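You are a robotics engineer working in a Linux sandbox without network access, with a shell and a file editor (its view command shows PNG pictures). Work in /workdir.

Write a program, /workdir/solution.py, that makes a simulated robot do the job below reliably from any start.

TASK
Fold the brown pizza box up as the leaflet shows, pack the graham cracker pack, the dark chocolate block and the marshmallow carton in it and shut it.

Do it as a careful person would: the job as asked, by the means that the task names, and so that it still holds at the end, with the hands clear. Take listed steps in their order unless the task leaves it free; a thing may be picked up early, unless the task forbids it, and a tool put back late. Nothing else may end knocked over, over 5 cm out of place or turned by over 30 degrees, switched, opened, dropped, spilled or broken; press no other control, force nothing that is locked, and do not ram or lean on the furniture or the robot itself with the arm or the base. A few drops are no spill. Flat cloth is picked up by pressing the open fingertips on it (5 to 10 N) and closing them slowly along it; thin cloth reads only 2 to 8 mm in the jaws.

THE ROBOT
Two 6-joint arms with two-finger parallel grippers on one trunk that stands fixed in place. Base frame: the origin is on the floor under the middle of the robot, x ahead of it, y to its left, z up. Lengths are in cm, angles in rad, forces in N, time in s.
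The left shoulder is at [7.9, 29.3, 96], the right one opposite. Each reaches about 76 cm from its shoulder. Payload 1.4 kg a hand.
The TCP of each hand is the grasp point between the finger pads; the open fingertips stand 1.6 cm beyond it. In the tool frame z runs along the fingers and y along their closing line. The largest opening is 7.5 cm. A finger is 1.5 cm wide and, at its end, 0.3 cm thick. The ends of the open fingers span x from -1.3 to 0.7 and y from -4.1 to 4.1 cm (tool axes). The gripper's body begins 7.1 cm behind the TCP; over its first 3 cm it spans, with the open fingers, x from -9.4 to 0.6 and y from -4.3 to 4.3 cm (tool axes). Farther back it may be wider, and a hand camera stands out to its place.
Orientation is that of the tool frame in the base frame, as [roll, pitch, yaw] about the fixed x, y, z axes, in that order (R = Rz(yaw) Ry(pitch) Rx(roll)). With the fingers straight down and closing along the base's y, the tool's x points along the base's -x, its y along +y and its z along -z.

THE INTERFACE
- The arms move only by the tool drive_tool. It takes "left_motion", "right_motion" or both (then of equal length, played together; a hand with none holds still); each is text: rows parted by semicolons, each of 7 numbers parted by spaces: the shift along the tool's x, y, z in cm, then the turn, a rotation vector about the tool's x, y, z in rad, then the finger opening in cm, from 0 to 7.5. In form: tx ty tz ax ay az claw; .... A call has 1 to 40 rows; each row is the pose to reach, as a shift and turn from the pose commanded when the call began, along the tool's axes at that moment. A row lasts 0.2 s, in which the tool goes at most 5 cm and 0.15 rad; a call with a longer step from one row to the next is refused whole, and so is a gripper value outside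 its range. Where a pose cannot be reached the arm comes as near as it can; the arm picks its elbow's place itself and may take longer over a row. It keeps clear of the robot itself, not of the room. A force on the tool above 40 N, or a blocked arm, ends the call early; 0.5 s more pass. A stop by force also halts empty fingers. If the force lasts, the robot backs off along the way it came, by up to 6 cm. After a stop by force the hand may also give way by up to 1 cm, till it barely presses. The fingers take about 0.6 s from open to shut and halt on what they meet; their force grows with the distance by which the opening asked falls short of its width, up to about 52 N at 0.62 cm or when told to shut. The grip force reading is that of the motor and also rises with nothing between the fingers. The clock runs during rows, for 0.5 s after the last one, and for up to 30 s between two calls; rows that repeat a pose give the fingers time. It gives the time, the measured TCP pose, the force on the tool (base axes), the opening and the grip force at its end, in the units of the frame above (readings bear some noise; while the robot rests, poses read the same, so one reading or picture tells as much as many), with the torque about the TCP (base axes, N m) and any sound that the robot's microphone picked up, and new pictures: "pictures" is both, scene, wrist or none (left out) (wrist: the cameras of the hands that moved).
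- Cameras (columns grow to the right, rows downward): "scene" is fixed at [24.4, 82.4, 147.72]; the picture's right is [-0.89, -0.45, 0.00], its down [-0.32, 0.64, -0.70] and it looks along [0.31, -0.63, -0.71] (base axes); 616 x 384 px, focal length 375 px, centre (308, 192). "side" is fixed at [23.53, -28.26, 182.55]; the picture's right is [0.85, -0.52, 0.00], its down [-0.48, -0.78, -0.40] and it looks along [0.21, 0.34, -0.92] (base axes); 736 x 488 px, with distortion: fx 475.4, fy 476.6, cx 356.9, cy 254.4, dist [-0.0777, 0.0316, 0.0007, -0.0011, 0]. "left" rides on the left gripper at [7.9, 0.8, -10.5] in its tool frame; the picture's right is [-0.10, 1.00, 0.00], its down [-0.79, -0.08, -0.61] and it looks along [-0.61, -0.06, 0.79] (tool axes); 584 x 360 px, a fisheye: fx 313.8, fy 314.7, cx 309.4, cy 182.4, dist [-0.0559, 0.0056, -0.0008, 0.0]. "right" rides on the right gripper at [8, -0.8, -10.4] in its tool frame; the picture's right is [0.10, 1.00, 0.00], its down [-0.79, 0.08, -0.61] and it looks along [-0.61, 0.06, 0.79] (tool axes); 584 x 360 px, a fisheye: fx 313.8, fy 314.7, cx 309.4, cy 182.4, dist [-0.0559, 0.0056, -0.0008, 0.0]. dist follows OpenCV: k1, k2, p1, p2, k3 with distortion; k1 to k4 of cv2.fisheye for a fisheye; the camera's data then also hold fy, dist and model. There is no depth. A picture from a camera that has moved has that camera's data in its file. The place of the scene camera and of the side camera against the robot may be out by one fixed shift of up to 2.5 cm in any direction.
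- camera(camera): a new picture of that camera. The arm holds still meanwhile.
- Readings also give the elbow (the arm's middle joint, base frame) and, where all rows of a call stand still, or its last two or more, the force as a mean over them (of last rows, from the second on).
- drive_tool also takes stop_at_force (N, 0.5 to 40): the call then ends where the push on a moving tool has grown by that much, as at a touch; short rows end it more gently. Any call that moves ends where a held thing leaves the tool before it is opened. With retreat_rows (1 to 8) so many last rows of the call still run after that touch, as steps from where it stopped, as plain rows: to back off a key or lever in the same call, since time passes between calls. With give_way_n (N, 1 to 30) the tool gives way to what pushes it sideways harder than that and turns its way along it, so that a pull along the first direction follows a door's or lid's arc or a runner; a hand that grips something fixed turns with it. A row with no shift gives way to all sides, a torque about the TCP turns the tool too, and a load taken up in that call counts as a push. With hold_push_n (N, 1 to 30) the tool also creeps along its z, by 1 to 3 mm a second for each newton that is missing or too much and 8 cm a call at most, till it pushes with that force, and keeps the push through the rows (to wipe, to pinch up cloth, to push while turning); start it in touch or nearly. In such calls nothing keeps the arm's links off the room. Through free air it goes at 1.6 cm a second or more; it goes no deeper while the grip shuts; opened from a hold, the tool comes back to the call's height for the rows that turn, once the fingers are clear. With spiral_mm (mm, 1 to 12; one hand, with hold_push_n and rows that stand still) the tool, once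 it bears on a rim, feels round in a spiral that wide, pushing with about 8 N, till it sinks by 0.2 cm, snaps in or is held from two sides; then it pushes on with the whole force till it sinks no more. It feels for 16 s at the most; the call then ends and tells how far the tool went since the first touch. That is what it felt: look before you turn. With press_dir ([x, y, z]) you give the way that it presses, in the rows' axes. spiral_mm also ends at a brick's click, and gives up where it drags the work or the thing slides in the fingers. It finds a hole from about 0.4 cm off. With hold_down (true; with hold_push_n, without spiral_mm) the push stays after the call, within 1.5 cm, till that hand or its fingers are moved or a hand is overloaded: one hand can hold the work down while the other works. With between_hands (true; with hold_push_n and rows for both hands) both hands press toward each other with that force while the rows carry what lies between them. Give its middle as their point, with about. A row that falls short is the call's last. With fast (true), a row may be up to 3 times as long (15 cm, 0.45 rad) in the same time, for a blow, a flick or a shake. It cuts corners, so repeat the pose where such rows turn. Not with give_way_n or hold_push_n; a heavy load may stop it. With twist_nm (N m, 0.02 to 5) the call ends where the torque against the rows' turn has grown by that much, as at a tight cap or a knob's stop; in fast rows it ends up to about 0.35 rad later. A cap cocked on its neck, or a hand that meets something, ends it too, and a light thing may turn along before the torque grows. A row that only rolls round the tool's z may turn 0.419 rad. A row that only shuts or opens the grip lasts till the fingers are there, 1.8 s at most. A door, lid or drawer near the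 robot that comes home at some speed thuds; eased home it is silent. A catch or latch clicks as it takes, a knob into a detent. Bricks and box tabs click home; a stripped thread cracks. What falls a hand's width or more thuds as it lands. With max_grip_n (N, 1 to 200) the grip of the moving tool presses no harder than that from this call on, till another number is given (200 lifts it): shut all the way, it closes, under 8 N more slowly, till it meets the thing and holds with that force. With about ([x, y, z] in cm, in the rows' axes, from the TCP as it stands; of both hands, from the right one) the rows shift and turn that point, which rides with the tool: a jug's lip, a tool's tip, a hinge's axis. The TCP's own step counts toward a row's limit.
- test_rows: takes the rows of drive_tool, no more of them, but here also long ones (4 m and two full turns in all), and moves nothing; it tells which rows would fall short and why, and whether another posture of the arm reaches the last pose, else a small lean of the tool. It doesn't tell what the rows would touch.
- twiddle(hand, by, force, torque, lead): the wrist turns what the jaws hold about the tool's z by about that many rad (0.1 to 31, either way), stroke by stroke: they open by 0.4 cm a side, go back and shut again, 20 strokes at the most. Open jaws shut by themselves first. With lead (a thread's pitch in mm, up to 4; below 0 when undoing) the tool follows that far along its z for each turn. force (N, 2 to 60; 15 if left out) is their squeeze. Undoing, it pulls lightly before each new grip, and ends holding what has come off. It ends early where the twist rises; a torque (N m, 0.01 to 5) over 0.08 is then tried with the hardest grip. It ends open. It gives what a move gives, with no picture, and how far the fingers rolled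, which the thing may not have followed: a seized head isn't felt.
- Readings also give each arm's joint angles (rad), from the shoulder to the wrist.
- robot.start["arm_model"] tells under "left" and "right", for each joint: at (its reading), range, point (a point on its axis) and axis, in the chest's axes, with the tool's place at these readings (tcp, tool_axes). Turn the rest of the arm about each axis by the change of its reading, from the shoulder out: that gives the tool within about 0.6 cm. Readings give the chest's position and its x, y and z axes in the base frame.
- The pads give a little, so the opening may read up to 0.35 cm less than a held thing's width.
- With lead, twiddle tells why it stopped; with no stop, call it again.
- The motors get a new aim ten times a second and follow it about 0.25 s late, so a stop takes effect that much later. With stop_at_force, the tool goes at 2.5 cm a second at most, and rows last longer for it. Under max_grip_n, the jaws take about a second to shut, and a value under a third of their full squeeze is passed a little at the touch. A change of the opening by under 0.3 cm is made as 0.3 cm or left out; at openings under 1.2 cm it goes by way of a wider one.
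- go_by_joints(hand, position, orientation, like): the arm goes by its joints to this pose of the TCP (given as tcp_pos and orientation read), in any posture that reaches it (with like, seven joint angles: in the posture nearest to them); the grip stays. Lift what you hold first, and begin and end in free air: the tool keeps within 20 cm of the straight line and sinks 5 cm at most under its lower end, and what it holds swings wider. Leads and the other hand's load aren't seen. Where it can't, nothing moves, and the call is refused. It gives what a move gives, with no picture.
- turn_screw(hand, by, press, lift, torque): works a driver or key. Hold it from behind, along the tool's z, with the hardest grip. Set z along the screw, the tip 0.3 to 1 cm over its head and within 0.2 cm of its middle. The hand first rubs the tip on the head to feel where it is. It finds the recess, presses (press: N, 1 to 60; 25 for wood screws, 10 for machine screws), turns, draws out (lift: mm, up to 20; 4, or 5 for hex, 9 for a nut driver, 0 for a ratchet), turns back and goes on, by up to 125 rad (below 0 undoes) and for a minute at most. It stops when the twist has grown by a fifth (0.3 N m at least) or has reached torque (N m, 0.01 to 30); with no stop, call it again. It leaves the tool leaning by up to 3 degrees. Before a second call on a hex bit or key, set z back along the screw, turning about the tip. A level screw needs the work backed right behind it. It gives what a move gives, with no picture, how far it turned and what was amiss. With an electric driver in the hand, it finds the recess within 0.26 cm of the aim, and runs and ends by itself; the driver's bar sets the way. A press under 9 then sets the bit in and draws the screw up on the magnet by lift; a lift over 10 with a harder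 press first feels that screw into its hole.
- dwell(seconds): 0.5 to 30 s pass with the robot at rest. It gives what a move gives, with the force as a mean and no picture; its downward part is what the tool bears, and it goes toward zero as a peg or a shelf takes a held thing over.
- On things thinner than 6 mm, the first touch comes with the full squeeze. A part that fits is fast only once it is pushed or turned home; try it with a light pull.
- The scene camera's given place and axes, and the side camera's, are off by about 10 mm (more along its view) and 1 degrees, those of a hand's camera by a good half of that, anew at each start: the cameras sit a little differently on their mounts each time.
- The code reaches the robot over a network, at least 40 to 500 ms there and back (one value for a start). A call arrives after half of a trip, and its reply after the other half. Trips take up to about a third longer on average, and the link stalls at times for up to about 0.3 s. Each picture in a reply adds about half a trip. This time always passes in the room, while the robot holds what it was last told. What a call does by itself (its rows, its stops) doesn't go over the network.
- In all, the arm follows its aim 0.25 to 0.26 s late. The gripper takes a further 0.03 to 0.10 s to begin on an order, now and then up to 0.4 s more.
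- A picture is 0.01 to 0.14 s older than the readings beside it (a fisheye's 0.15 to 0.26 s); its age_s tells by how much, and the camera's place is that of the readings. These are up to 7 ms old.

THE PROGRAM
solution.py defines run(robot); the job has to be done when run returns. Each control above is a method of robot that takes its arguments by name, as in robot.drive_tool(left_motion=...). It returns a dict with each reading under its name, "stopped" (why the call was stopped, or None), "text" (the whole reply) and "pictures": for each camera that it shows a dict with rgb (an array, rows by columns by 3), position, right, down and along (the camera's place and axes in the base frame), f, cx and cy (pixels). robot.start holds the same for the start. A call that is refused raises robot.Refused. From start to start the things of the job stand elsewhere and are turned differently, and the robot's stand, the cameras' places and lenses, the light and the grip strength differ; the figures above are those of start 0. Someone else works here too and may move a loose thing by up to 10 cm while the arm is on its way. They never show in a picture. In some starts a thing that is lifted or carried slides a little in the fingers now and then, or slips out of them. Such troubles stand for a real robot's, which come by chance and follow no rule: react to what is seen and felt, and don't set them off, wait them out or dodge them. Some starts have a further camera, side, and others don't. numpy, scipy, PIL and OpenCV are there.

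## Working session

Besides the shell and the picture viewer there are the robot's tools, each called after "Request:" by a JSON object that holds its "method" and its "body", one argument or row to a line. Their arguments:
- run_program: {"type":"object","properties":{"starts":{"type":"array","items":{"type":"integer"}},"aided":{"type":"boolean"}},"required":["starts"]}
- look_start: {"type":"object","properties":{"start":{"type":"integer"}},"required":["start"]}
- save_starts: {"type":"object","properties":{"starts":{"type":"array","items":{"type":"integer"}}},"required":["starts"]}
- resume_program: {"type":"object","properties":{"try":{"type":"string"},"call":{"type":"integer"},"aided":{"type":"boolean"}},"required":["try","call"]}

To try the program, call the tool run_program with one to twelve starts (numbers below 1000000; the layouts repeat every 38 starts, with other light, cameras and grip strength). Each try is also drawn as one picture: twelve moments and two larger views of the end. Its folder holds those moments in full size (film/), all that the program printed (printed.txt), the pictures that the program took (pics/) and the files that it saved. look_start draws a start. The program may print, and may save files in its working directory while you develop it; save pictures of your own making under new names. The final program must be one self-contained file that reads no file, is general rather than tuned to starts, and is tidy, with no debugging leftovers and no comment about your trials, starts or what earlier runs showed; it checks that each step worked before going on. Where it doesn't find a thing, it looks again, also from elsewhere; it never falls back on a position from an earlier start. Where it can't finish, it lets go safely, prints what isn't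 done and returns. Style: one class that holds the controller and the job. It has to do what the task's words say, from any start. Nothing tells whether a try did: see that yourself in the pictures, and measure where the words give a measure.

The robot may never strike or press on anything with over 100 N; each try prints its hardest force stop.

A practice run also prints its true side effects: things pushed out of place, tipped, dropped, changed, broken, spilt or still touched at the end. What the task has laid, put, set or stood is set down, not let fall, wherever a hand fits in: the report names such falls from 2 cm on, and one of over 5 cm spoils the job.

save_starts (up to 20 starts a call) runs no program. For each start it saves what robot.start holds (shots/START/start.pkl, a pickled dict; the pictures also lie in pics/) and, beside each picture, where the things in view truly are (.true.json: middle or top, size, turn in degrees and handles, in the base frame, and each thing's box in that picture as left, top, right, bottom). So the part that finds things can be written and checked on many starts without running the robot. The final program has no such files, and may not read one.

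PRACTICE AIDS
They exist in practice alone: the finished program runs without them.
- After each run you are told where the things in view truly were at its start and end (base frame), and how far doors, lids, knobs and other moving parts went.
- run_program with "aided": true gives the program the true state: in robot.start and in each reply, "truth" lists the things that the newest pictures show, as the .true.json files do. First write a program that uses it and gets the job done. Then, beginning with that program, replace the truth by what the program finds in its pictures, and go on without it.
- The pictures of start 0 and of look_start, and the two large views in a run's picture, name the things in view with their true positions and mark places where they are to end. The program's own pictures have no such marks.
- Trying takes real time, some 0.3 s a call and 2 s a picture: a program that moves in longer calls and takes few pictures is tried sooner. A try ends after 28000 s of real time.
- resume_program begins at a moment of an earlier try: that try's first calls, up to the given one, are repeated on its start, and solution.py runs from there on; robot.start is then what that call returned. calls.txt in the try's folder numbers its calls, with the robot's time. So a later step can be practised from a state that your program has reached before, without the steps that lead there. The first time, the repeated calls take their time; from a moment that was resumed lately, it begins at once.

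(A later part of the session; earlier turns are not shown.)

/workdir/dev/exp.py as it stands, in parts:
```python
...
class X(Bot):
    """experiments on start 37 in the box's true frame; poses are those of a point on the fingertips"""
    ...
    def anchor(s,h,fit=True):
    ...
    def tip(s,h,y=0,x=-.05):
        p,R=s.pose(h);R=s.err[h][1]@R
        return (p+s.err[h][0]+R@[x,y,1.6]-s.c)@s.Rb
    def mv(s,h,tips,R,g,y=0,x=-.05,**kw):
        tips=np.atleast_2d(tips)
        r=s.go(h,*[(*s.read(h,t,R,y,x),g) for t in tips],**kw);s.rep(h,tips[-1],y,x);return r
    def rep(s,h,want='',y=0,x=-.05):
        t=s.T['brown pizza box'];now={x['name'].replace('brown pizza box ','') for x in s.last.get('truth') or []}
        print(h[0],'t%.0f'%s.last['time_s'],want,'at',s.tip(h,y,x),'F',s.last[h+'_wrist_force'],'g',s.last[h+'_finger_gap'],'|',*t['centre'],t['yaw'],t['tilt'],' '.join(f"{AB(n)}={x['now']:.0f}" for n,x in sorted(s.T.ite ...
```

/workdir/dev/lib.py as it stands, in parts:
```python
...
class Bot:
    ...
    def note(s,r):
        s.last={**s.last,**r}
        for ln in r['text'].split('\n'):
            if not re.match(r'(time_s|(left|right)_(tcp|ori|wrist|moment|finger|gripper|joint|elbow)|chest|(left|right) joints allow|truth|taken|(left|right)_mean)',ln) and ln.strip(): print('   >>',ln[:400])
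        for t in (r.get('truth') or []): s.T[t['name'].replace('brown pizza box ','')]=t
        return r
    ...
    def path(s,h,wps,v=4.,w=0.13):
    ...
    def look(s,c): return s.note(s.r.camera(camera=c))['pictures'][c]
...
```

```bash
cd /workdir; ls; ls dev runs view | head -100; cat dev/lib.py
```

```text
dev
pics
runs
shots
solution.py
start0
view
dev:
__pycache__
cal37.pkl
cam.py
exp.py
geom.py
last.sh
lib.py
mont.py
rect.py
summ.py
sweep37.pkl
t1.py
t2.py
t3.py
t4.py
t5.py
t6.py
t7.py
t8.py
t9.py
vis.py

runs:
003_start20
004_start20
005_start20
006_start37
007_start37
008_start37
009_start37
010_start37
011_start37
012_start37

view:
a.png
b.png
blank.png
import re, numpy as np, cv2, pickle, json
from scipy.spatial.transform import Rotation as Rot
np.set_printoptions(precision=2,suppress=True,linewidth=200)
def rv(v): return Rot.from_rotvec(np.asarray(v,float)).as_matrix()
def logR(R): return Rot.from_matrix(R).as_rotvec()
def rpy(o): return Rot.from_euler('xyz',o).as_matrix()
def Rz(a): return rv([0,0,np.radians(a)])
def Ry(a): return rv([0,np.radians(a),0])
def Rx(a): return rv([np.radians(a),0,0])
DOWN=np.diag([-1.,1.,-1.])
class Arm:
    def __init__(s,m,chest=(0,0,96.)):
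        k=[0,1,3,4,5,6]
        s.at=np.array(m['at'])[k];s.rng=np.array(m['range'])[k]
        s.pt=np.array(m['point'])[k]+chest;s.ax=np.array(m['axis'])[k];s.ax/=np.linalg.norm(s.ax,axis=1)[:,None]
        s.tcp=np.array(m['tcp'])+chest
        u,_,v=np.linalg.svd(np.array(m['tool_axes']).T);s.R0=u@v
        s.K=[np.array([[0,-a[2],a[1]],[a[2],0,-a[0]],[-a[1],a[0],0]]) for a in s.ax]
    def fk(s,q):
        R=np.eye(3);t=np.zeros(3);P=[];A=[]
        for i in range(6):
            P.append(R@s.pt[i]+t);A.append(R@s.ax[i])
            d=q[i]-s.at[i];K=s.K[i];Ri=np.eye(3)+np.sin(d)*K+(1-np.cos(d))*K@K
            t=t+R@(s.pt[i]-Ri@s.pt[i]);R=R@Ri
        return R@s.tcp+t,R@s.R0,np.array(P),np.array(A)
    def ik(s,p,R,q,margin=0.03,it=60):
        q=np.array(q,float)
        for _ in range(it):
            pp,RR,P,A=s.fk(q)
            e=np.r_[p-pp,20*logR(R@RR.T)]
            if np.abs(e).max()<0.01: break
            J=np.r_[np.cross(A,pp-P).T,20*A.T]
            dq=J.T@np.linalg.solve(J@J.T+0.5*np.eye(6),e)
            dq*=min(1,0.4/np.abs(dq).max())
            q=np.clip(q+dq,s.rng[:,0]+margin,s.rng[:,1]-margin)
        return q,np.linalg.norm(e)
class Bot:
    def __init__(s,robot):
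        s.r=robot;s.last=robot.start;s.cmd={};s.gap={};s.T={}
        for h in('left','right'):
            s.cmd[h]=s.pose(h);s.gap[h]=min(7.5,s.last[h+'_finger_gap'])
        s.note(robot.start)
    def note(s,r):
        s.last={**s.last,**r}
        for ln in r['text'].split('\n'):
            if not re.match(r'(time_s|(left|right)_(tcp|ori|wrist|moment|finger|gripper|joint|elbow)|chest|(left|right) joints allow|truth|taken|(left|right)_mean)',ln) and ln.strip(): print('   >>',ln[:400])
        for t in (r.get('truth') or []): s.T[t['name'].replace('brown pizza box ','')]=t
        return r
    def pose(s,h): return np.array(s.last[h+'_tcp_pos'],float),rpy(s.last[h+'_orientation'])
    def q(s,h): return np.array(s.last[h+'_joint angles'])[[0,1,3,4,5,6]]
    def path(s,h,wps,v=4.,w=0.13):
        p,R=s.cmd[h];g=s.gap[h];out=[]
        for wp in wps:
            p1=p if wp[0] is None else np.array(wp[0],float);R1=R if wp[1] is None else wp[1];g1=g if len(wp)<3 or wp[2] is None else wp[2]
            d=logR(R.T@R1);n=max(1,int(np.ceil(max(np.linalg.norm(p1-p)/v,np.linalg.norm(d)/w))))
            if len(wp)>3: n=max(n,wp[3])
            for k in range(1,n+1): out.append((p+(p1-p)*k/n,R@rv(d*k/n),g+(g1-g)*k/n))
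            p,R,g=p1,R1,g1
        return out
    def play(s,paths,**kw):
        n=max(len(v) for v in paths.values())
        paths={h:v+[v[-1]]*(n-len(v)) for h,v in paths.items()}
        pic=kw.pop('pictures',None)
        for a in range(0,n,40):
            args=dict(kw)
            if pic and a+40>=n: args['pictures']=pic
            for h,v in paths.items():
                p0,R0=s.cmd[h]
                args[h+'_motion']='; '.join(' '.join('%.4f'%x for x in np.r_[R0.T@(p-p0),logR(R0.T@R),np.clip(g,0,7.5)]) for p,R,g in v[a:a+40])
            r=s.note(s.r.drive_tool(**args))
            for h,v in paths.items():
                e=v[a:a+40][-1];s.cmd[h]=(e[0],e[1]);s.gap[h]=e[2]
            if r['stopped']:
                print('STOPPED',r['stopped'])
                for h in paths: s.cmd[h]=s.pose(h)
                break
        return r
    def go(s,h,*wps,v=4.,w=0.13,**kw): return s.play({h:s.path(h,wps,v,w)},**kw)
    def look(s,c): return s.note(s.r.camera(camera=c))['pictures'][c]
    def show(s,h,tag=''):
        p,R=s.pose(h);pc,Rc=s.cmd[h]
        print(tag,h,'t',s.last['time_s'],'p',p,'dp',p-pc,'drot',np.degrees(logR(R@Rc.T)),'F',s.last[h+'_wrist_force'],'gap',s.last[h+'_finger_gap'],s.last[h+'_gripper_force'])

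    def box(s):
        t=s.T['brown pizza box'];return np.array([t['centre'][0],t['centre'][1],74.]),Rz(t['yaw'])
    def ang(s,tag=''):
        t=s.T['brown pizza box']
        ab=lambda n:''.join(w[0] for w in n.split())
        now={x['name'].replace('brown pizza box ','') for x in s.last.get('truth') or []}
        print(tag,'box',t['centre'],t['yaw'],t['tilt'],' '.join(f"{ab(n)}={x['now']:.0f}" for n,x in sorted(s.T.items()) if 'now' in x and n in now and abs(x['now'])>.5))
def tcp_for(tip,R,y=0.,x=-.25): return np.array(tip,float)-R@np.array([x,y,1.6])
import sys as _s, builtins as _b
def tolog():
    f=open('log.txt','w',buffering=1);_s.stdout=f
def jpath(b,arm,h,p,R,g):
    q0,_=arm.ik(*b.cmd[h],b.q(h));q1,e=arm.ik(p,R,q0)
    if e>.1: return None
    n=max(2,int(np.abs(q1-q0).max()/.1))
    return [(*arm.fk(q0+(q1-q0)*k/n)[:2],g) for k in range(1,n)]+[(p,R,g)]
```

```bash
cd /workdir; cat dev/vis.py dev/cam.py dev/exp.py; cat solution.py; cat dev/last.sh dev/mont.py
```

```text
from lib import *
from cam import project
from scipy.optimize import least_squares
from scipy.ndimage import map_coordinates
HALF=.15
def mir(P): return [(-x,y) for x,y in P][::-1]
def flipy(P): return [(x,-y) for x,y in P][::-1]
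SIDE=[(8.65,-8.82),(14.15,-8.82),(14.15,8.82),(8.65,8.82)]
EAR=[(8.95,8.82),(14.0,8.82),(14.0,12.9),(13.1,14.7),(8.95,14.7)]
WING=[(8.17,15.3),(9.3,15.75),(10.9,17.1),(12.2,18.9),(12.95,20.6),(12.95,29.7),(8.17,31.4)]
PANELS={
 'base':(None,(0,0),(1,0),[(-8.65,-9.15),(8.65,-9.15),(8.65,9.15),(-8.65,9.15)]),
 'ls':('base',(-8.65,0),(0,1),mir(SIDE)),'rs':('base',(8.65,0),(0,-1),SIDE),
 'lfe':('ls',(0,-8.82),(-1,0),mir(flipy(EAR))),'rfe':('rs',(0,-8.82),(-1,0),flipy(EAR)),
 'lbe':('ls',(0,8.82),(1,0),mir(EAR)),'rbe':('rs',(0,8.82),(1,0),EAR),
 'fw':('base',(0,-9.15),(-1,0),[(-8.75,-14.66),(8.75,-14.66),(8.75,-9.15),(-8.75,-9.15)]),
 'wt':('fw',(0,-14.66),(-1,0),[(-8.3,-15.34),(8.3,-15.34),(8.3,-14.66),(-8.3,-14.66)]),
 'iw':('wt',(0,-15.34),(-1,0),[(-8.2,-20.75),(8.2,-20.75),(8.3,-15.34),(-8.3,-15.34)]),
 'bw':('base',(0,9.16),(1,0),[(-8.75,9.16),(8.75,9.16),(8.75,14.67),(-8.75,14.67)]),
 'l':('bw',(0,14.67),(1,0),[(-8.3,14.67),(8.3,14.67),(8.3,32.0),(-8.3,32.0)]),
 'llw':('l',(-8.17,0),(0,1),mir(WING)),'rlw':('l',(8.17,0),(0,-1),WING),
 'lf':('l',(0,32.0),(1,0),[(-7.7,32.0),(7.7,32.0),(6.6,36.8),(-6.6,36.8)])}
def frames(ang):
    F={}
    for n,(par,pv,ax,_) in PANELS.items():
        if par is None: F[n]=(np.eye(3),np.array([0,0,HALF]));continue
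        R=rv(np.r_[ax,0]*np.radians(ang.get(n,0)));p=np.r_[pv,0.];R0,t0=F[par]
        F[n]=(R0@R,t0+R0@(p-R@p))
    return F
def samples(step=.5):
    S=[]
    for n,(_,_,_,poly) in PANELS.items():
        P=np.array(poly,float)
        for k,(a,b) in enumerate(zip(P,np.roll(P,-1,0))):
            L=np.linalg.norm(b-a);d=(b-a)/L;m=max(1,int(L/step))
            for t in (np.arange(m)+.5)/m: S.append((n,k,*(a+(b-a)*t),d[1],-d[0]))
    return S
S=samples();SN=np.array([s[0] for s in S]);SK=np.array([s[1] for s in S]);SP=np.array([s[2:4] for s in S]);SO=np.array([s[4:6] for s in S])
def inside(poly,Q,m=0.):
    P=np.array(poly,float);D=np.roll(P,-1,0)-P;N=np.c_[D[:,1],-D[:,0]];N/=np.linalg.norm(N,axis=1)[:,None]
    return (Q@N.T-(P*N).sum(1)).max(-1)<m
FREE=~np.any([inside(p[3],SP+.6*SO,.1) for p in PANELS.values()],0)
def moved(cam,x,about=None):
    R=rv(x[3:6]);c=dict(cam);p=np.asarray(cam['position'])
    c['position']=p+x[:3] if about is None else about+R@(p-about)+x[:3]
    for k in('right','down','along'): c[k]=R@cam[k]
    return c
def feats(rgb):
    f=cv2.GaussianBlur(rgb.astype(np.float32),(0,0),.7)
    return np.log(f[...,0]+12),(f[...,0]-f[...,2])/(f.sum(-1)+20)
def fit_flat(cam,c,Rb,widths=(45,30,16,8,4,3),verbose=False):
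    L,C=feats(cam['rgb']);H,Wd=L.shape
    P=c+np.c_[SP[FREE],np.full(FREE.sum(),.3)]@Rb.T;O=np.c_[SO[FREE],np.zeros(FREE.sum())]@Rb.T
    T=np.cross([0,0,1.],O);x=np.zeros(6);about=np.asarray(cam['position'])+cam['along']*14
    for w in widths:
        cm=moved(cam,x,about);uv=project(cm,P);t=project(cm,P+.05*T)-uv;t/=np.linalg.norm(t,axis=1)[:,None]
        n=np.c_[t[:,1],-t[:,0]];n*=np.sign(((project(cm,P+.05*O)-uv)*n).sum(1))[:,None]
        s=np.arange(-w-5,w+5.01,.5);G=uv[:,None]+s[None,:,None]*n[:,None]
        sm=lambda I:np.mean([map_coordinates(I,[G[...,1]+k*t[:,1:2],G[...,0]+k*t[:,0:1]],order=1,cval=np.nan) for k in(-1.5,0,1.5)],0)
        l,ch=sm(L),sm(C);i=np.arange(10,len(s)-10)
        g=np.nan_to_num((l[:,i-2]-l[:,i+2])*(ch[:,i-6]>.07)*(ch[:,i+10]<-.03)*(ch[:,i-10]>.07))
        k=g.argmax(1).clip(1,len(i)-2);r=np.arange(len(k));a,b_,c_=g[r,k-1],g[r,k],g[r,k+1]
        ok=(b_>.1)&(a>0)&(c_>0)&((P-cm['position'])@cm['along']>3)
        off=s[i][k]+.25*np.clip((a-c_)/np.minimum(a-2*b_+c_,-1e-6),-1,1)
        tgt=uv+off[:,None]*n
        f=lambda x:np.r_[((project(moved(cam,x,about),P[ok])-tgt[ok])*n[ok]).sum(1)/max(.5,w/8),x[:3]/2,x[3:]/.1]
        sol=least_squares(f,x,loss='cauchy',x_scale=[1,1,1,.05,.05,.05]);x=sol.x
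    res=np.full(len(P),np.nan);res[ok]=sol.fun[:-6]*.5
    return moved(cam,x,about),res,tgt,np.linalg.inv(sol.jac.T@sol.jac)
def apexes(cam,guess,r=34):
    f=cv2.GaussianBlur(cam['rgb'].astype(np.float32),(0,0),.6).max(-1);out=[]
    for u,v in guess.astype(int):
        w=f[v-r:v+r+14,u-r:u+r];w=cv2.resize(w,None,fx=4,fy=4,interpolation=cv2.INTER_CUBIC)
        th,_=cv2.threshold(w.clip(0,255).astype(np.uint8),0,255,cv2.THRESH_OTSU)
        n,lab,st,_=cv2.connectedComponentsWithStats((w<th).astype(np.uint8))
        k=[i for i in range(1,n) if st[i,1]+st[i,3]==w.shape[0] and st[i,1]>4]
        if not k: out.append([np.nan]*2);continue
        m=lab==max(k,key=lambda i:st[i,4]);top=np.argmax(m.sum(1)>=8)
        out.append([u-r+(np.nonzero(m[top+6])[0].mean()+.5)/4-.5,v-r+(top+.5)/4-.5])
    return np.array(out)
def overlay(cam,c,Rb,ang,sc=1,col=(255,0,0),im=None):
    if im is None: im=cv2.resize(cam['rgb'],None,fx=sc,fy=sc,interpolation=cv2.INTER_CUBIC)
    F=frames(ang)
    for n in PANELS:
        R,t=F[n];P=c+(np.c_[SP[SN==n],np.zeros((SN==n).sum())]@R.T+t)@Rb.T
        P=P[(P-cam['position'])@cam['along']>1]
        for u in project(cam,P)*sc+(sc-1)/2:
            if np.abs(u).max()<1e4: cv2.circle(im,tuple(np.round(u).astype(int)),1 if sc>1 else 0,col,-1)
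    return im
def edges(ang,eye):
    F=frames(ang);P=np.zeros((len(SN),3));O=P.copy();T=P.copy()
    for n,(R,t) in F.items():
        m=SN==n;side=np.sign((eye-(R@np.r_[SP[m].mean(0),0]+t))@R[:,2])
        P[m]=np.c_[SP[m],np.full(m.sum(),side*HALF)]@R.T+t;O[m]=SO[m]@R[:,:2].T;T[m]=np.cross(R[:,2],O[m])
    vis=np.ones(len(P),bool)
    for n,(R,t) in F.items():
        a=(eye-t)@R;b=(P-t)@R;s=a[2]/(a[2]-b[:,2]+1e-9);Q=a[:2]+s[:,None]*(b[:,:2]-a[:2])
        vis&=~((SN!=n)&(s>0)&(s<.99)&inside(PANELS[n][3],Q,.1))
    return P,O,T,vis
def fit_cam(cam,c,Rb,ang,widths=(30,16,8,4,3),prior=(1,.03)):
    L,C=feats(cam['rgb']);x=np.zeros(6);about=np.asarray(cam['position'])+cam['along']*14
    P,O,T,vis=edges(ang,(cam['position']-c)@Rb);P=c+P[vis]@Rb.T;O=O[vis]@Rb.T;T=T[vis]@Rb.T
    for w in widths:
        cm=moved(cam,x,about);uv=project(cm,P);t=project(cm,P+.05*T)-uv;t/=np.linalg.norm(t,axis=1)[:,None]
        n=np.c_[t[:,1],-t[:,0]];n*=np.sign(((project(cm,P+.05*O)-uv)*n).sum(1))[:,None]
        s=np.arange(-w-5,w+5.01,.5);G=uv[:,None]+s[None,:,None]*n[:,None]
        sm=lambda I:np.mean([map_coordinates(I,[G[...,1]+k*t[:,1:2],G[...,0]+k*t[:,0:1]],order=1,cval=np.nan) for k in(-1.5,0,1.5)],0)
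        l,ch=sm(L),sm(C);i=np.arange(10,len(s)-10)
        g=np.nan_to_num((l[:,i-2]-l[:,i+2])*(ch[:,i-6]>.07)*(ch[:,i+10]<-.03)*(ch[:,i-10]>.07))
        k=g.argmax(1).clip(1,len(i)-2);r=np.arange(len(k));a,b_,c_=g[r,k-1],g[r,k],g[r,k+1]
        ok=(b_>.1)&(a>0)&(c_>0)&((P-cm['position'])@cm['along']>3)&FREE[vis]
        off=s[i][k]+.25*np.clip((a-c_)/np.minimum(a-2*b_+c_,-1e-6),-1,1)
        tgt=uv+off[:,None]*n
        f=lambda x:np.r_[((project(moved(cam,x,about),P[ok])-tgt[ok])*n[ok]).sum(1)/max(1.,w/4),x[:3]/prior[0],x[3:]/prior[1]]
        sol=least_squares(f,x,loss='cauchy',x_scale=[1,1,1,.05,.05,.05]);x=sol.x
    return moved(cam,x,about),ok.sum(),np.median(np.abs(sol.fun))
import json,pickle,glob,numpy as np,cv2
def project(cam,P):
    P=np.asarray(P,float)-np.asarray(cam['position'])
    x=P@np.asarray(cam['right']);y=P@np.asarray(cam['down']);z=P@np.asarray(cam['along'])
    f=cam['f'];fy=cam.get('fy',f);m=cam.get('model')
    if m=='fisheye':
        r=np.hypot(x,y)+1e-12;t=np.arctan2(r,z);k=cam['dist']
        td=t*(1+k[0]*t**2+k[1]*t**4+k[2]*t**6+k[3]*t**8)
        u=x/r*td;v=y/r*td
    else:
        u=x/z;v=y/z
        if m is not None:
            k1,k2,p1,p2,k3=cam['dist'];r2=u*u+v*v;g=1+k1*r2+k2*r2**2+k3*r2**3
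            u,v=u*g+2*p1*u*v+p2*(r2+2*u*u),v*g+p1*(r2+2*v*v)+2*p2*u*v
    return np.stack([cam['cx']+f*u,cam['cy']+fy*v],-1)
def truth(s):
    T={}
    for f in glob.glob(f'shots/{s}/pics/*.true.json'):
        for t in json.load(open(f))['things']: T[t['name']]=t
    return T
def start(s): return pickle.load(open(f'shots/{s}/start.pkl','rb'))
def rectify(cam,c,a,xr,yr,res,z=74.3):
    X,Y=np.meshgrid(np.arange(xr[0],xr[1],res),np.arange(yr[0],yr[1],res),indexing='ij')
    P=np.stack([c[0]+np.cos(a)*X-np.sin(a)*Y,c[1]+np.sin(a)*X+np.cos(a)*Y,np.full_like(X,z)],-1)
    uv=project(cam,P).astype(np.float32)
    return cv2.remap(cam['rgb'],uv[...,0],uv[...,1],cv2.INTER_CUBIC)
from vis import *
MOUNT={'left':([-.81,.3,.83],np.radians([.16,-.06,-.49])),'right':([.04,.19,.39],np.radians([.13,.05,-.29]))}
AB=lambda n:''.join(w[0] for w in n.split())
class X(Bot):
    """experiments on start 37 in the box's true frame; poses are those of a point on the fingertips"""
    def __init__(s,robot):
        tolog();Bot.__init__(s,robot);st=pickle.load(open('/workdir/dev/cal37.pkl','rb'))[1]
        s.A={h:Arm(st['arm_model'][h]) for h in MOUNT};s.n=0
        s.err={'left':(np.array([-.4,-1,.3]),rv(np.radians([0,-5.6,-1.1]))),'right':(np.array([.2,-.5,-.4]),rv(np.radians([-2.2,1.2,-.3])))}
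        if 'truth' in robot.start and 'brown pizza box' in s.T: s.c,s.Rb=s.box()
    def angles(s): return {AB(n):t['now'] for n,t in s.T.items() if 'now' in t}
    def anchor(s,h,fit=True):
        cam=s.look(h);s.c,s.Rb=s.box();p,R=s.pose(h);m,w=MOUNT[h]
        def camof(pt,Rt):
            c=dict(cam);c['position']=pt+Rt@(R.T@(cam['position']-p)+m)
            for k in('right','down','along'): c[k]=Rt@rv(w)@R.T@cam[k]
            return c
        cm=camof(p+s.err[h][0],s.err[h][1]@R)
        if fit:
            cm,n,mad=fit_cam(cm,s.c,s.Rb,s.angles())
            ax=lambda c:np.array([c[k] for k in('right','down','along')]).T
            u,_,v=np.linalg.svd(ax(cm)@ax(cam).T);Rt=u@v@R@rv(w).T;pt=cm['position']-Rt@(R.T@(cam['position']-p)+m)
            print('anchor',h,n,'%.2f'%mad,pt-p,np.degrees(logR(Rt@R.T)))
            if n>25: s.err[h]=(pt-p,Rt@R.T)
        s.n+=1;cv2.imwrite('o%02d.png'%s.n,overlay(cm,s.c,s.Rb,s.angles())[...,::-1])
    def read(s,h,tip,R,y=0,x=-.05):
        R=s.Rb@R;p=tcp_for(s.c+s.Rb@np.array(tip,float),R,y,x)
        return p-s.err[h][0],s.err[h][1].T@R
    def tip(s,h,y=0,x=-.05):
        p,R=s.pose(h);R=s.err[h][1]@R
        return (p+s.err[h][0]+R@[x,y,1.6]-s.c)@s.Rb
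    def mv(s,h,tips,R,g,y=0,x=-.05,**kw):
        tips=np.atleast_2d(tips)
        r=s.go(h,*[(*s.read(h,t,R,y,x),g) for t in tips],**kw);s.rep(h,tips[-1],y,x);return r
    def rep(s,h,want='',y=0,x=-.05):
        t=s.T['brown pizza box'];now={x['name'].replace('brown pizza box ','') for x in s.last.get('truth') or []}
        print(h[0],'t%.0f'%s.last['time_s'],want,'at',s.tip(h,y,x),'F',s.last[h+'_wrist_force'],'g',s.last[h+'_finger_gap'],'|',*t['centre'],t['yaw'],t['tilt'],' '.join(f"{AB(n)}={x['now']:.0f}" for n,x in sorted(s.T.items()) if 'now' in x and n in now and abs(x['now'])>.5))
import sys
sys.path.insert(0,'/workdir/dev')
from exp import *
def run(robot):
    b=X(robot);h='left';A=b.A[h];out=[]
    b.go('right',([30,-48,92],DOWN))
    p0=np.array([44,6,88.]);R0=Ry(8)@DOWN;b.go(h,(p0,R0));q0,e=A.ik(p0,R0,b.q(h));print(q0,e)
    for j,(lo,hi) in enumerate(((-.3,.3),(-.3,.2),(-.3,.3),(-.4,.2),(-.3,.3),(-1.2,1.2))):
        seq=list(np.linspace(0,hi,4))+list(np.linspace(hi,lo,7))[1:]+list(np.linspace(lo,0,4))[1:]
        for a in seq:
            q=q0.copy();q[j]+=a;p,R,_,_=A.fk(q)
            if p[2]<78 or p[0]>56: continue
            b.go(h,(p,R),(None,None,None,2),pictures='wrist')
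            out.append(dict(h=h,j=j,a=a,cam=b.last['pictures'][h],pose=b.pose(h),q=b.q(h),g=b.last[h+'_finger_gap'],cmd=b.cmd[h],F=b.last[h+'_wrist_force']))
    pickle.dump((out,robot.start),open('out.pkl','wb'))
d=$(ls -d /workdir/runs/* | tail -1); cut -c1-${1:-190} $d/log.txt; tail -5 $d/printed.txt
import sys
from PIL import Image, ImageDraw
def mont(files,cols,out,scale=1.0,labels=None):
    ims=[Image.open(f).convert('RGB') for f in files]
    w=int(max(i.width for i in ims)*scale);h=int(max(i.height for i in ims)*scale)
    rows=(len(ims)+cols-1)//cols
    M=Image.new('RGB',(w*cols,h*rows))
    for k,i in enumerate(ims):
        i=i.resize((int(i.width*scale),int(i.height*scale)),Image.LANCZOS)
        d=ImageDraw.Draw(i); d.text((3,3),labels[k] if labels else files[k][-28:],fill=(255,255,0))
        M.paste(i,((k%cols)*w,(k//cols)*h))
    M.save(out)
if __name__=='__main__':
    mont(sys.argv[4:],int(sys.argv[2]),sys.argv[1],float(sys.argv[3]))
```

```bash
cd /workdir; ls start0/pics view runs/011_start37 runs/011_start37/film; cat runs/011_start37/log.txt | cut -c1-200; cat shots/37/pics/000_side.true.json | head -c 5000
```

```text
runs/011_start37:
calls.txt
film
film.png
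log.txt
o01.png
o02.png
o03.png
o04.png
o05.png
o06.png
pics
printed.txt
solution.py

runs/011_start37/film:
00_0s.png
01_5s.png
02_5s.png
03_11s.png
04_16s.png
05_16s.png
06_21s.png
07_21s.png
08_28s.png
09_49s.png
10_49s.png
11_49s.png

start0/pics:
000_left.json
000_left.png
000_right.json
000_right.png
000_scene.json
000_scene.png
000_side.json
000_side.png

view:
a.png
b.png
blank.png
l t4 [-7.4  0.   3. ] at [-7.3  -0.05  3.27] F [3.9, -4.3, -0.4] g 7.5 | 46.6 2.2 74.1 2.0 0 
anchor left 82 0.20 [-0.11 -1.43  0.22] [-0.45 -4.29 -2.61]
l t5 [-7.4  0.   1.2] at [-7.42 -0.15  1.22] F [5.3, -4.4, -1.1] g 7.5 | 46.6 2.2 74.1 2.0 0 
anchor left 59 0.15 [-0.02 -1.28  0.16] [-0.65 -4.32 -2.31]
l t8 [-7.4  0.  -1.5] at [-7.31 -0.06  0.81] F [-3.1, 2.8, 11.7] g 7.5 | 46.6 2.2 74.2 2.0 0 
     -2 7.3 outer [-14.6   -0.09   0.55] 0.1
l t9 [-7.4  0.  -1.5] at [-7.29  0.03  0.81] F [-1.5, 1.8, 10.1] g 6.9 | 46.5 2.2 74.1 2.0 0 
     -2 6.9 outer [-14.18  -0.01   0.57] 0.3
l t11 [-7.4  0.  -1.5] at [-7.45  0.03  0.82] F [-2.4, 1.1, 9.5] g 6.54 | 46.6 2.2 74.1 2.0 0 
     -2 6.5 outer [-13.95   0.     0.56] 2.1
l t13 [-7.4  0.  -1.5] at [-7.47 -0.02  0.94] F [-4.2, 2.1, 7.7] g 6.53 | 46.6 2.2 74.1 2.0 0 ls=3
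     2 6.5 outer [-13.97  -0.06   1.04] 1.3
l t14 [-7.4  0.  -1.5] at [-7.66 -0.05  1.03] F [-5.3, 2.3, 10.3] g 6.29 | 46.7 2.2 74.1 2.0 0 ls=7
     5 6.2 outer [-13.83  -0.1    1.53] 2.8
l t16 [-7.4  0.  -1.5] at [-7.6  -0.1   1.24] F [-3.3, 1.0, 10.4] g 6.21 | 46.7 2.2 74.1 2.0 0 
     10 6.2 outer [-13.71  -0.15   2.29] 0.0
l t18 [-7.4  0.  -1.5] at [-7.71 -0.19  1.4 ] F [-3.6, 1.6, 9.8] g 5.86 | 46.6 2.2 74.1 2.0 0 
     15 5.9 outer [-13.41  -0.26   2.91] 0.0
l t20 [-7.4  0.  -1.5] at [-7.71 -0.27  1.58] F [-2.9, 0.6, 9.7] g 5.52 | 46.6 2.2 74.1 2.0 0 
     20 5.5 outer [-12.89  -0.34   3.43] 0.1
l t21 [-7.4  0.  -1.5] at [-7.81 -0.34  1.61] F [-2.6, 0.9, 9.7] g 4.51 | 46.5 2.1 74.1 2.0 0 
     20 4.5 outer [-12.03  -0.4    3.17] 0.0
l t23 [-7.4  0.  -1.5] at [-7.73 -0.29  1.64] F [0.7, -2.2, 9.4] g 3.47 | 46.4 2.1 74.1 2.0 0 
     20 3.5 outer [-11.02  -0.32   2.83] 0.1
l t24 [-7.4  0.  -1.5] at [-7.83 -0.41  1.64] F [-5.7, 2.4, 10.0] g 2.51 | 46.3 2.1 74.1 1.0 0 
     20 2.5 outer [-10.18  -0.43   2.52] 0.1
l t25 [-7.4  0.  -1.5] at [-7.9  -0.47  1.65] F [1.9, -4.5, 10.7] g 1.47 | 46.2 2.1 74.1 1.0 0 
     20 1.5 outer [-9.3  -0.49  2.18] 0.2
l t28 [-7.4  0.  -1.5] at [-7.83 -0.28  1.61] F [-2.8, 0.9, 9.9] g 6.94 | 46.2 2.1 74.1 1.0 0 
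     20 7 outer [-14.37  -0.39   4.1 ] 0.0
l t49  at [-11.1   -0.32   2.84] F [-1.9, 0.3, 10.7] g 6.94 | 46.2 2.1 74.1 1.0 0 
{"time_s": 0.0, "things": [{"name": "brown pizza box", "centre": [46.6, 2.2, 74.1], "size": [17.3, 18.3, 0.3], "yaw": 2.0, "tilt": 0, "foot_top_z": [74.0, 74.3], "box": [324, 278, 435, 386]}, {"name": "graham cracker pack", "centre": [22.1, -27.0, 75.1], "size": [12.5, 5.4, 2.2], "yaw": -92.0, "tilt": 0, "foot_top_z": [74.0, 76.2], "box": [183, 219, 248, 256]}, {"name": "brown pizza box inside", "top": [46.6, 2.4, 74.3], "size": [14.6, 14.6], "yaw": 2.0}, {"name": "dark chocolate block", "centre": [40.6, -22.0, 74.8], "size": [11.0, 3.8, 1.7], "yaw": -162.0, "tilt": 0, "foot_top_z": [74.0, 75.7], "box": [230, 294, 273, 352]}, {"name": "marshmallow carton", "centre": [40.9, -37.2, 75.3], "size": [12.0, 3.8, 2.6], "yaw": -142.0, "tilt": 0, "foot_top_z": [74.0, 76.6], "box": [145, 310, 204, 366]}, {"name": "brown pizza box left side", "centre": [35.2, 1.8, 74.1], "moves": "turns", "axis": [-0.03, 1.0, 0.0], "pivot": [38.0, 1.9, 74.1], "now": -0.0, "shut_open": [90.0, 0.0], "box": [320, 253, 412, 297]}, {"name": "brown pizza box left front ear", "centre": [35.6, -9.9, 74.1], "handles": [[36.8, -12.1, 74.1]], "moves": "turns", "axis": [-1.0, -0.03, 0.0], "pivot": [35.4, -7.0, 74.1], "now": -0.0, "shut_open": [90.0, 0.0], "box": [292, 272, 325, 303]}, {"name": "brown pizza box left back ear", "centre": [34.9, 13.6, 74.1], "handles": [[35.9, 15.9, 74.1]], "moves": "turns", "axis": [1.0, 0.03, 0.0], "pivot": [34.9, 10.7, 74.1], "now": 0.0, "shut_open": [90.0, 0.0], "box": [406, 250, 440, 277]}, {"name": "brown pizza box front wall", "centre": [47.0, -9.7, 74.1], "moves": "turns", "axis": [-1.0, -0.03, 0.0], "pivot": [46.9, -7.0, 74.1], "now": -0.0, "shut_open":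 [90.0, 0.0], "box": [297, 298, 342, 393]}, {"name": "brown pizza box wall top", "centre": [47.1, -12.8, 74.1], "moves": "turns", "axis": [-1.0, -0.03, 0.0], "pivot": [47.1, -12.5, 74.1], "now": -0.0, "shut_open": [90.0, 0.0], "box": [294, 305, 313, 391]}, {"name": "brown pizza box inner wall", "centre": [47.2, -15.9, 74.1], "handles": [[47.2, -17.8, 74.1]], "moves": "turns", "axis": [-1.0, -0.03, 0.0], "pivot": [47.1, -13.2, 74.1], "now": -0.0, "shut_open": [90.0, 0.0], "box": [268, 306, 310, 395]}, {"name": "brown pizza box back wall", "centre": [46.3, 14.1, 74.1], "moves": "turns", "axis": [1.0, 0.03, 0.0], "pivot": [46.4, 11.3, 74.1], "now": -0.0, "shut_open": [90.0, 0.0], "box": [414, 273, 463, 365]}, {"name": "brown pizza box left lid wing", "centre": [35.6, 25.5, 74.1], "handles": [[33.8, 26.8, 74.1]], "moves": "turns", "axis": [-0.03, 1.0, 0.0], "pivot": [37.8, 25.3, 74.1], "now": 0.0, "shut_open": [90.0, 0.0], "box": [443, 238, 519, 275]}, {"name": "brown pizza box right side", "centre": [58.1, 2.5, 74.1], "moves": "turns", "axis": [0.03, -1.0, 0.0], "pivot": [55.3, 2.4, 74.1], "now": -0.0, "shut_open": [90.0, 0.0], "box": [344, 365, 441, 414]}, {"name": "brown pizza box right front ear", "centre": [58.4, -9.2, 74.1], "handles": [[58.0, -11.5, 74.1]], "moves": "turns", "axis": [-1.0, -0.03, 0.0], "pivot": [58.4, -6.3, 74.1], "now": -0.0, "shut_open": [90.0, 0.0], "box": [313, 387, 349, 418]}, {"name": "brown pizza box lid", "centre": [46.0, 25.5, 74.1], "moves": "turns", "axis": [1.0, 0.03, 0.0], "pivot": [46.2, 16.8, 74.1], "now": 0.0, "shut_open": [90.0, 0.0], "box": [441, 257, 546, 357]}]}
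```

View /workdir/start0/pics/000_side.png

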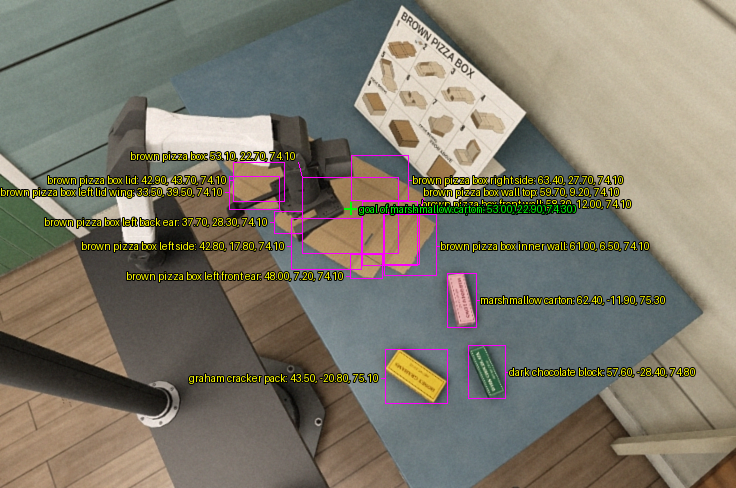

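```bash
cd /workdir; cat runs/011_start37/solution.py; cat runs/011_start37/calls.txt | cut -c1-150 | head -30
```

```text
import sys
sys.path.insert(0,'/workdir/dev')
from exp import *
def run(robot):
    b=X(robot);h='left'
    R=lambda a:Ry(a)@Rz(-90)@DOWN
    b.mv(h,[(-7.4,0,8),(-7.4,0,3)],R(-2),7.3,3.65);b.anchor(h)
    b.mv(h,(-7.4,0,1.2),R(-2),7.3,3.65);b.anchor(h)
    for a,g,z in ((-2,7.3,-1.5),(-2,6.9,-1.5),(-2,6.5,-1.5),(2,6.5,-1.5),(5,6.2,-1.5),(10,6.2,-1.5),(15,5.9,-1.5),(20,5.5,-1.5),(20,4.5,-1.5),(20,3.5,-1.5),(20,2.5,-1.5),(20,1.5,-1.5),(20,7,-1.5)):
        b.mv(h,(-7.4,0,z),R(a),g,g/2,v=.4,w=.02);print('    ',a,g,'outer',b.tip(h,-g/2),b.last[h+'_gripper_force'])
        if (a,g) in((-2,6.5),(10,6.2),(20,4.5),(20,1.5)): b.anchor(h,False)
    b.note(robot.dwell(seconds=20));b.look('side');b.rep('left')
1 3.5 s drive_tool
2 3.8 s camera
3 5.0 s drive_tool
4 5.3 s camera
5 7.7 s drive_tool
6 9.2 s drive_tool
7 10.7 s drive_tool
8 10.9 s camera
9 12.7 s drive_tool
10 14.0 s drive_tool
11 15.8 s drive_tool
12 16.0 s camera
13 17.9 s drive_tool
14 19.7 s drive_tool
15 20.9 s drive_tool
16 21.1 s camera
17 22.8 s drive_tool
18 23.9 s drive_tool
19 25.1 s drive_tool
20 25.4 s camera
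21 27.9 s drive_tool
22 48.7 s dwell
23 48.9 s camera
```

```bash
cd /workdir; cat > solution.py <<'E'
import sys
sys.path.insert(0,'/workdir/dev')
from exp import *
def run(robot):
    b=X(robot);h='left'
    R=lambda a:Ry(a)@Rz(-90)@DOWN
    b.mv(h,[(-7.4,0,8),(-7.4,0,3)],R(-2),7.3,3.65);b.anchor(h)
    b.mv(h,(-7.4,0,1.2),R(-2),7.3,3.65);b.anchor(h)
    b.mv(h,(-7.4,0,-2.5),R(-2),7.3,3.65,v=.5)
    b.mv(h,(-7.4,0,-2.5),R(-2),6.9,3.45,v=.5)
    g=6.6
    for a in (-2,1,4,7,10,14,18,22):
        b.gap[h]=0
        b.mv(h,(-7.4,0,-2.5),R(a),0,g/2,v=.4,w=.02,max_grip_n=7);g=b.last[h+'_finger_gap'];print('    ',a,g,'in',b.tip(h,g/2),'outer',b.tip(h,-g/2),b.last[h+'_gripper_force'])
        if a in(4,14,22): b.anchor(h,False)
    b.look('side')
    b.mv(h,(-7.4,0,-2.5),R(a),5,2.5,v=.4,w=.02)
    b.note(robot.dwell(seconds=5));b.look('side');b.rep('left')
E
```

```text
(no output)
```

Request:
{"method": "run_program", "body": {
  "starts": [37],
  "aided": true
}}

```text
start 37: the program ran to its end; ended at 32 s after 21 calls; force stops 0; side effects: snack box is still touched; picture: runs/013_start37/film.png
truly, at the start (base frame, cm): brown pizza box middle [46.6, 2.2, 74.1], turned 2.0 degrees; graham cracker pack middle [22.1, -27.0, 75.1], turned -92.0 degrees; brown pizza box inside top [46.6, 2.4, 74.3], turned 2.0 degrees; dark chocolate block middle [40.6, -22.0, 74.8], turned -162.0 degrees; marshmallow carton middle [40.9, -37.2, 75.3], turned -142.0 degrees; brown pizza box left side middle [35.2, 1.8, 74.1], turned to -0.0 degrees (shut 90.0, open 0.0); brown pizza box left front ear middle [35.6, -9.9, 74.1], turned to -0.0 degrees (shut 90.0, open 0.0); brown pizza box left back ear middle [34.9, 13.6, 74.1], turned to 0.0 degrees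 (shut 90.0, open 0.0); brown pizza box front wall middle [47.0, -9.7, 74.1], turned to -0.0 degrees (shut 90.0, open 0.0); brown pizza box wall top middle [47.1, -12.8, 74.1], turned to -0.0 degrees (shut 90.0, open 0.0); brown pizza box inner wall middle [47.2, -15.9, 74.1], turned to -0.0 degrees (shut 90.0, open 0.0); brown pizza box back wall middle [46.3, 14.1, 74.1], turned to -0.0 degrees (shut 90.0, open 0.0); brown pizza box left lid wing middle [35.6, 25.5, 74.1], turned to 0.0 degrees (shut 90.0, open 0.0); brown pizza box right side middle [58.1, 2.5, 74.1], turned to -0.0 degrees (shut 90.0, open 0.0); brown pizza box right front ear middle [58.4, -9.2, 74.1], turned to -0.0 degrees (shut 90.0, open 0.0); brown pizza box lid middle [46.0, 25.5, 74.1], turned to 0.0 degrees (shut 90.0, open 0.0)
truly, at the end (base frame, cm): brown pizza box middle [46.0, 2.0, 74.1], turned 1.0 degrees; graham cracker pack middle [22.1, -27.0, 75.1], turned -92.0 degrees; brown pizza box inside top [46.0, 2.2, 74.3], turned 1.0 degrees; dark chocolate block middle [40.6, -22.1, 74.8], turned -163.0 degrees; marshmallow carton middle [40.9, -37.2, 75.3], turned -142.0 degrees; brown pizza box left side middle [34.6, 1.8, 74.3], turned to 3.4 degrees (shut 90.0, open 0.0); brown pizza box left front ear middle [34.9, -10.0, 74.3], turned to 0.0 degrees (shut 90.0, open 0.0); brown pizza box left back ear middle [34.3, 13.5, 74.3], turned to 0.0 degrees (shut 90.0, open 0.0); brown pizza box front wall middle [46.3, -9.9, 74.2], turned to 0.0 degrees (shut 90.0, open 0.0); brown pizza box back wall middle [45.7, 14.0, 74.1], turned to 0.0 degrees (shut 90.0, open 0.0); brown pizza box wall top middle [46.4, -13.0, 74.2], turned to -0.0 degrees (shut 90.0, open 0.0); brown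 pizza box inner wall middle [46.4, -16.0, 74.2], turned to -0.0 degrees (shut 90.0, open 0.0); brown pizza box right side middle [57.4, 2.3, 74.2], turned to -0.0 degrees (shut 90.0, open 0.0); brown pizza box left lid wing middle [35.1, 25.5, 74.2], turned to 0.0 degrees (shut 90.0, open 0.0); brown pizza box right front ear middle [57.7, -9.5, 74.2], turned to 0.0 degrees (shut 90.0, open 0.0); brown pizza box right back ear middle [57.1, 14.1, 74.2], turned to 0.0 degrees (shut 90.0, open 0.0)
truly, parts that move: brown pizza box left side turns from 90 (shut) to 0 (open) degrees: -0 at the start, -0 to 17.2 on the way, 3.4 at the end; brown pizza box left front ear turns from 90 (shut) to 0 (open) degrees: -0 at the start, -0 to -0 on the way, 0 at the end; brown pizza box left back ear turns from 90 (shut) to 0 (open) degrees: 0 at the start, 0 to 0 on the way, 0 at the end; brown pizza box front wall turns from 90 (shut) to 0 (open) degrees: -0 at the start, -0 to -0 on the way, 0 at the end; brown pizza box wall top turns from 90 (shut) to 0 (open) degrees: -0 at the start, -0 to -0 on the way, -0 at the end; brown pizza box inner wall turns from 90 (shut) to 0 (open) degrees: -0 at the start, -0 to -0 on the way, -0 at the end; brown pizza box back wall turns from 90 (shut) to 0 (open) degrees: -0 at the start, -0 to -0 on the way, 0 at the end; brown pizza box left lid wing turns from 90 (shut) to 0 (open) degrees: 0 at the start, 0 to 0 on the way, 0 at the end
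```

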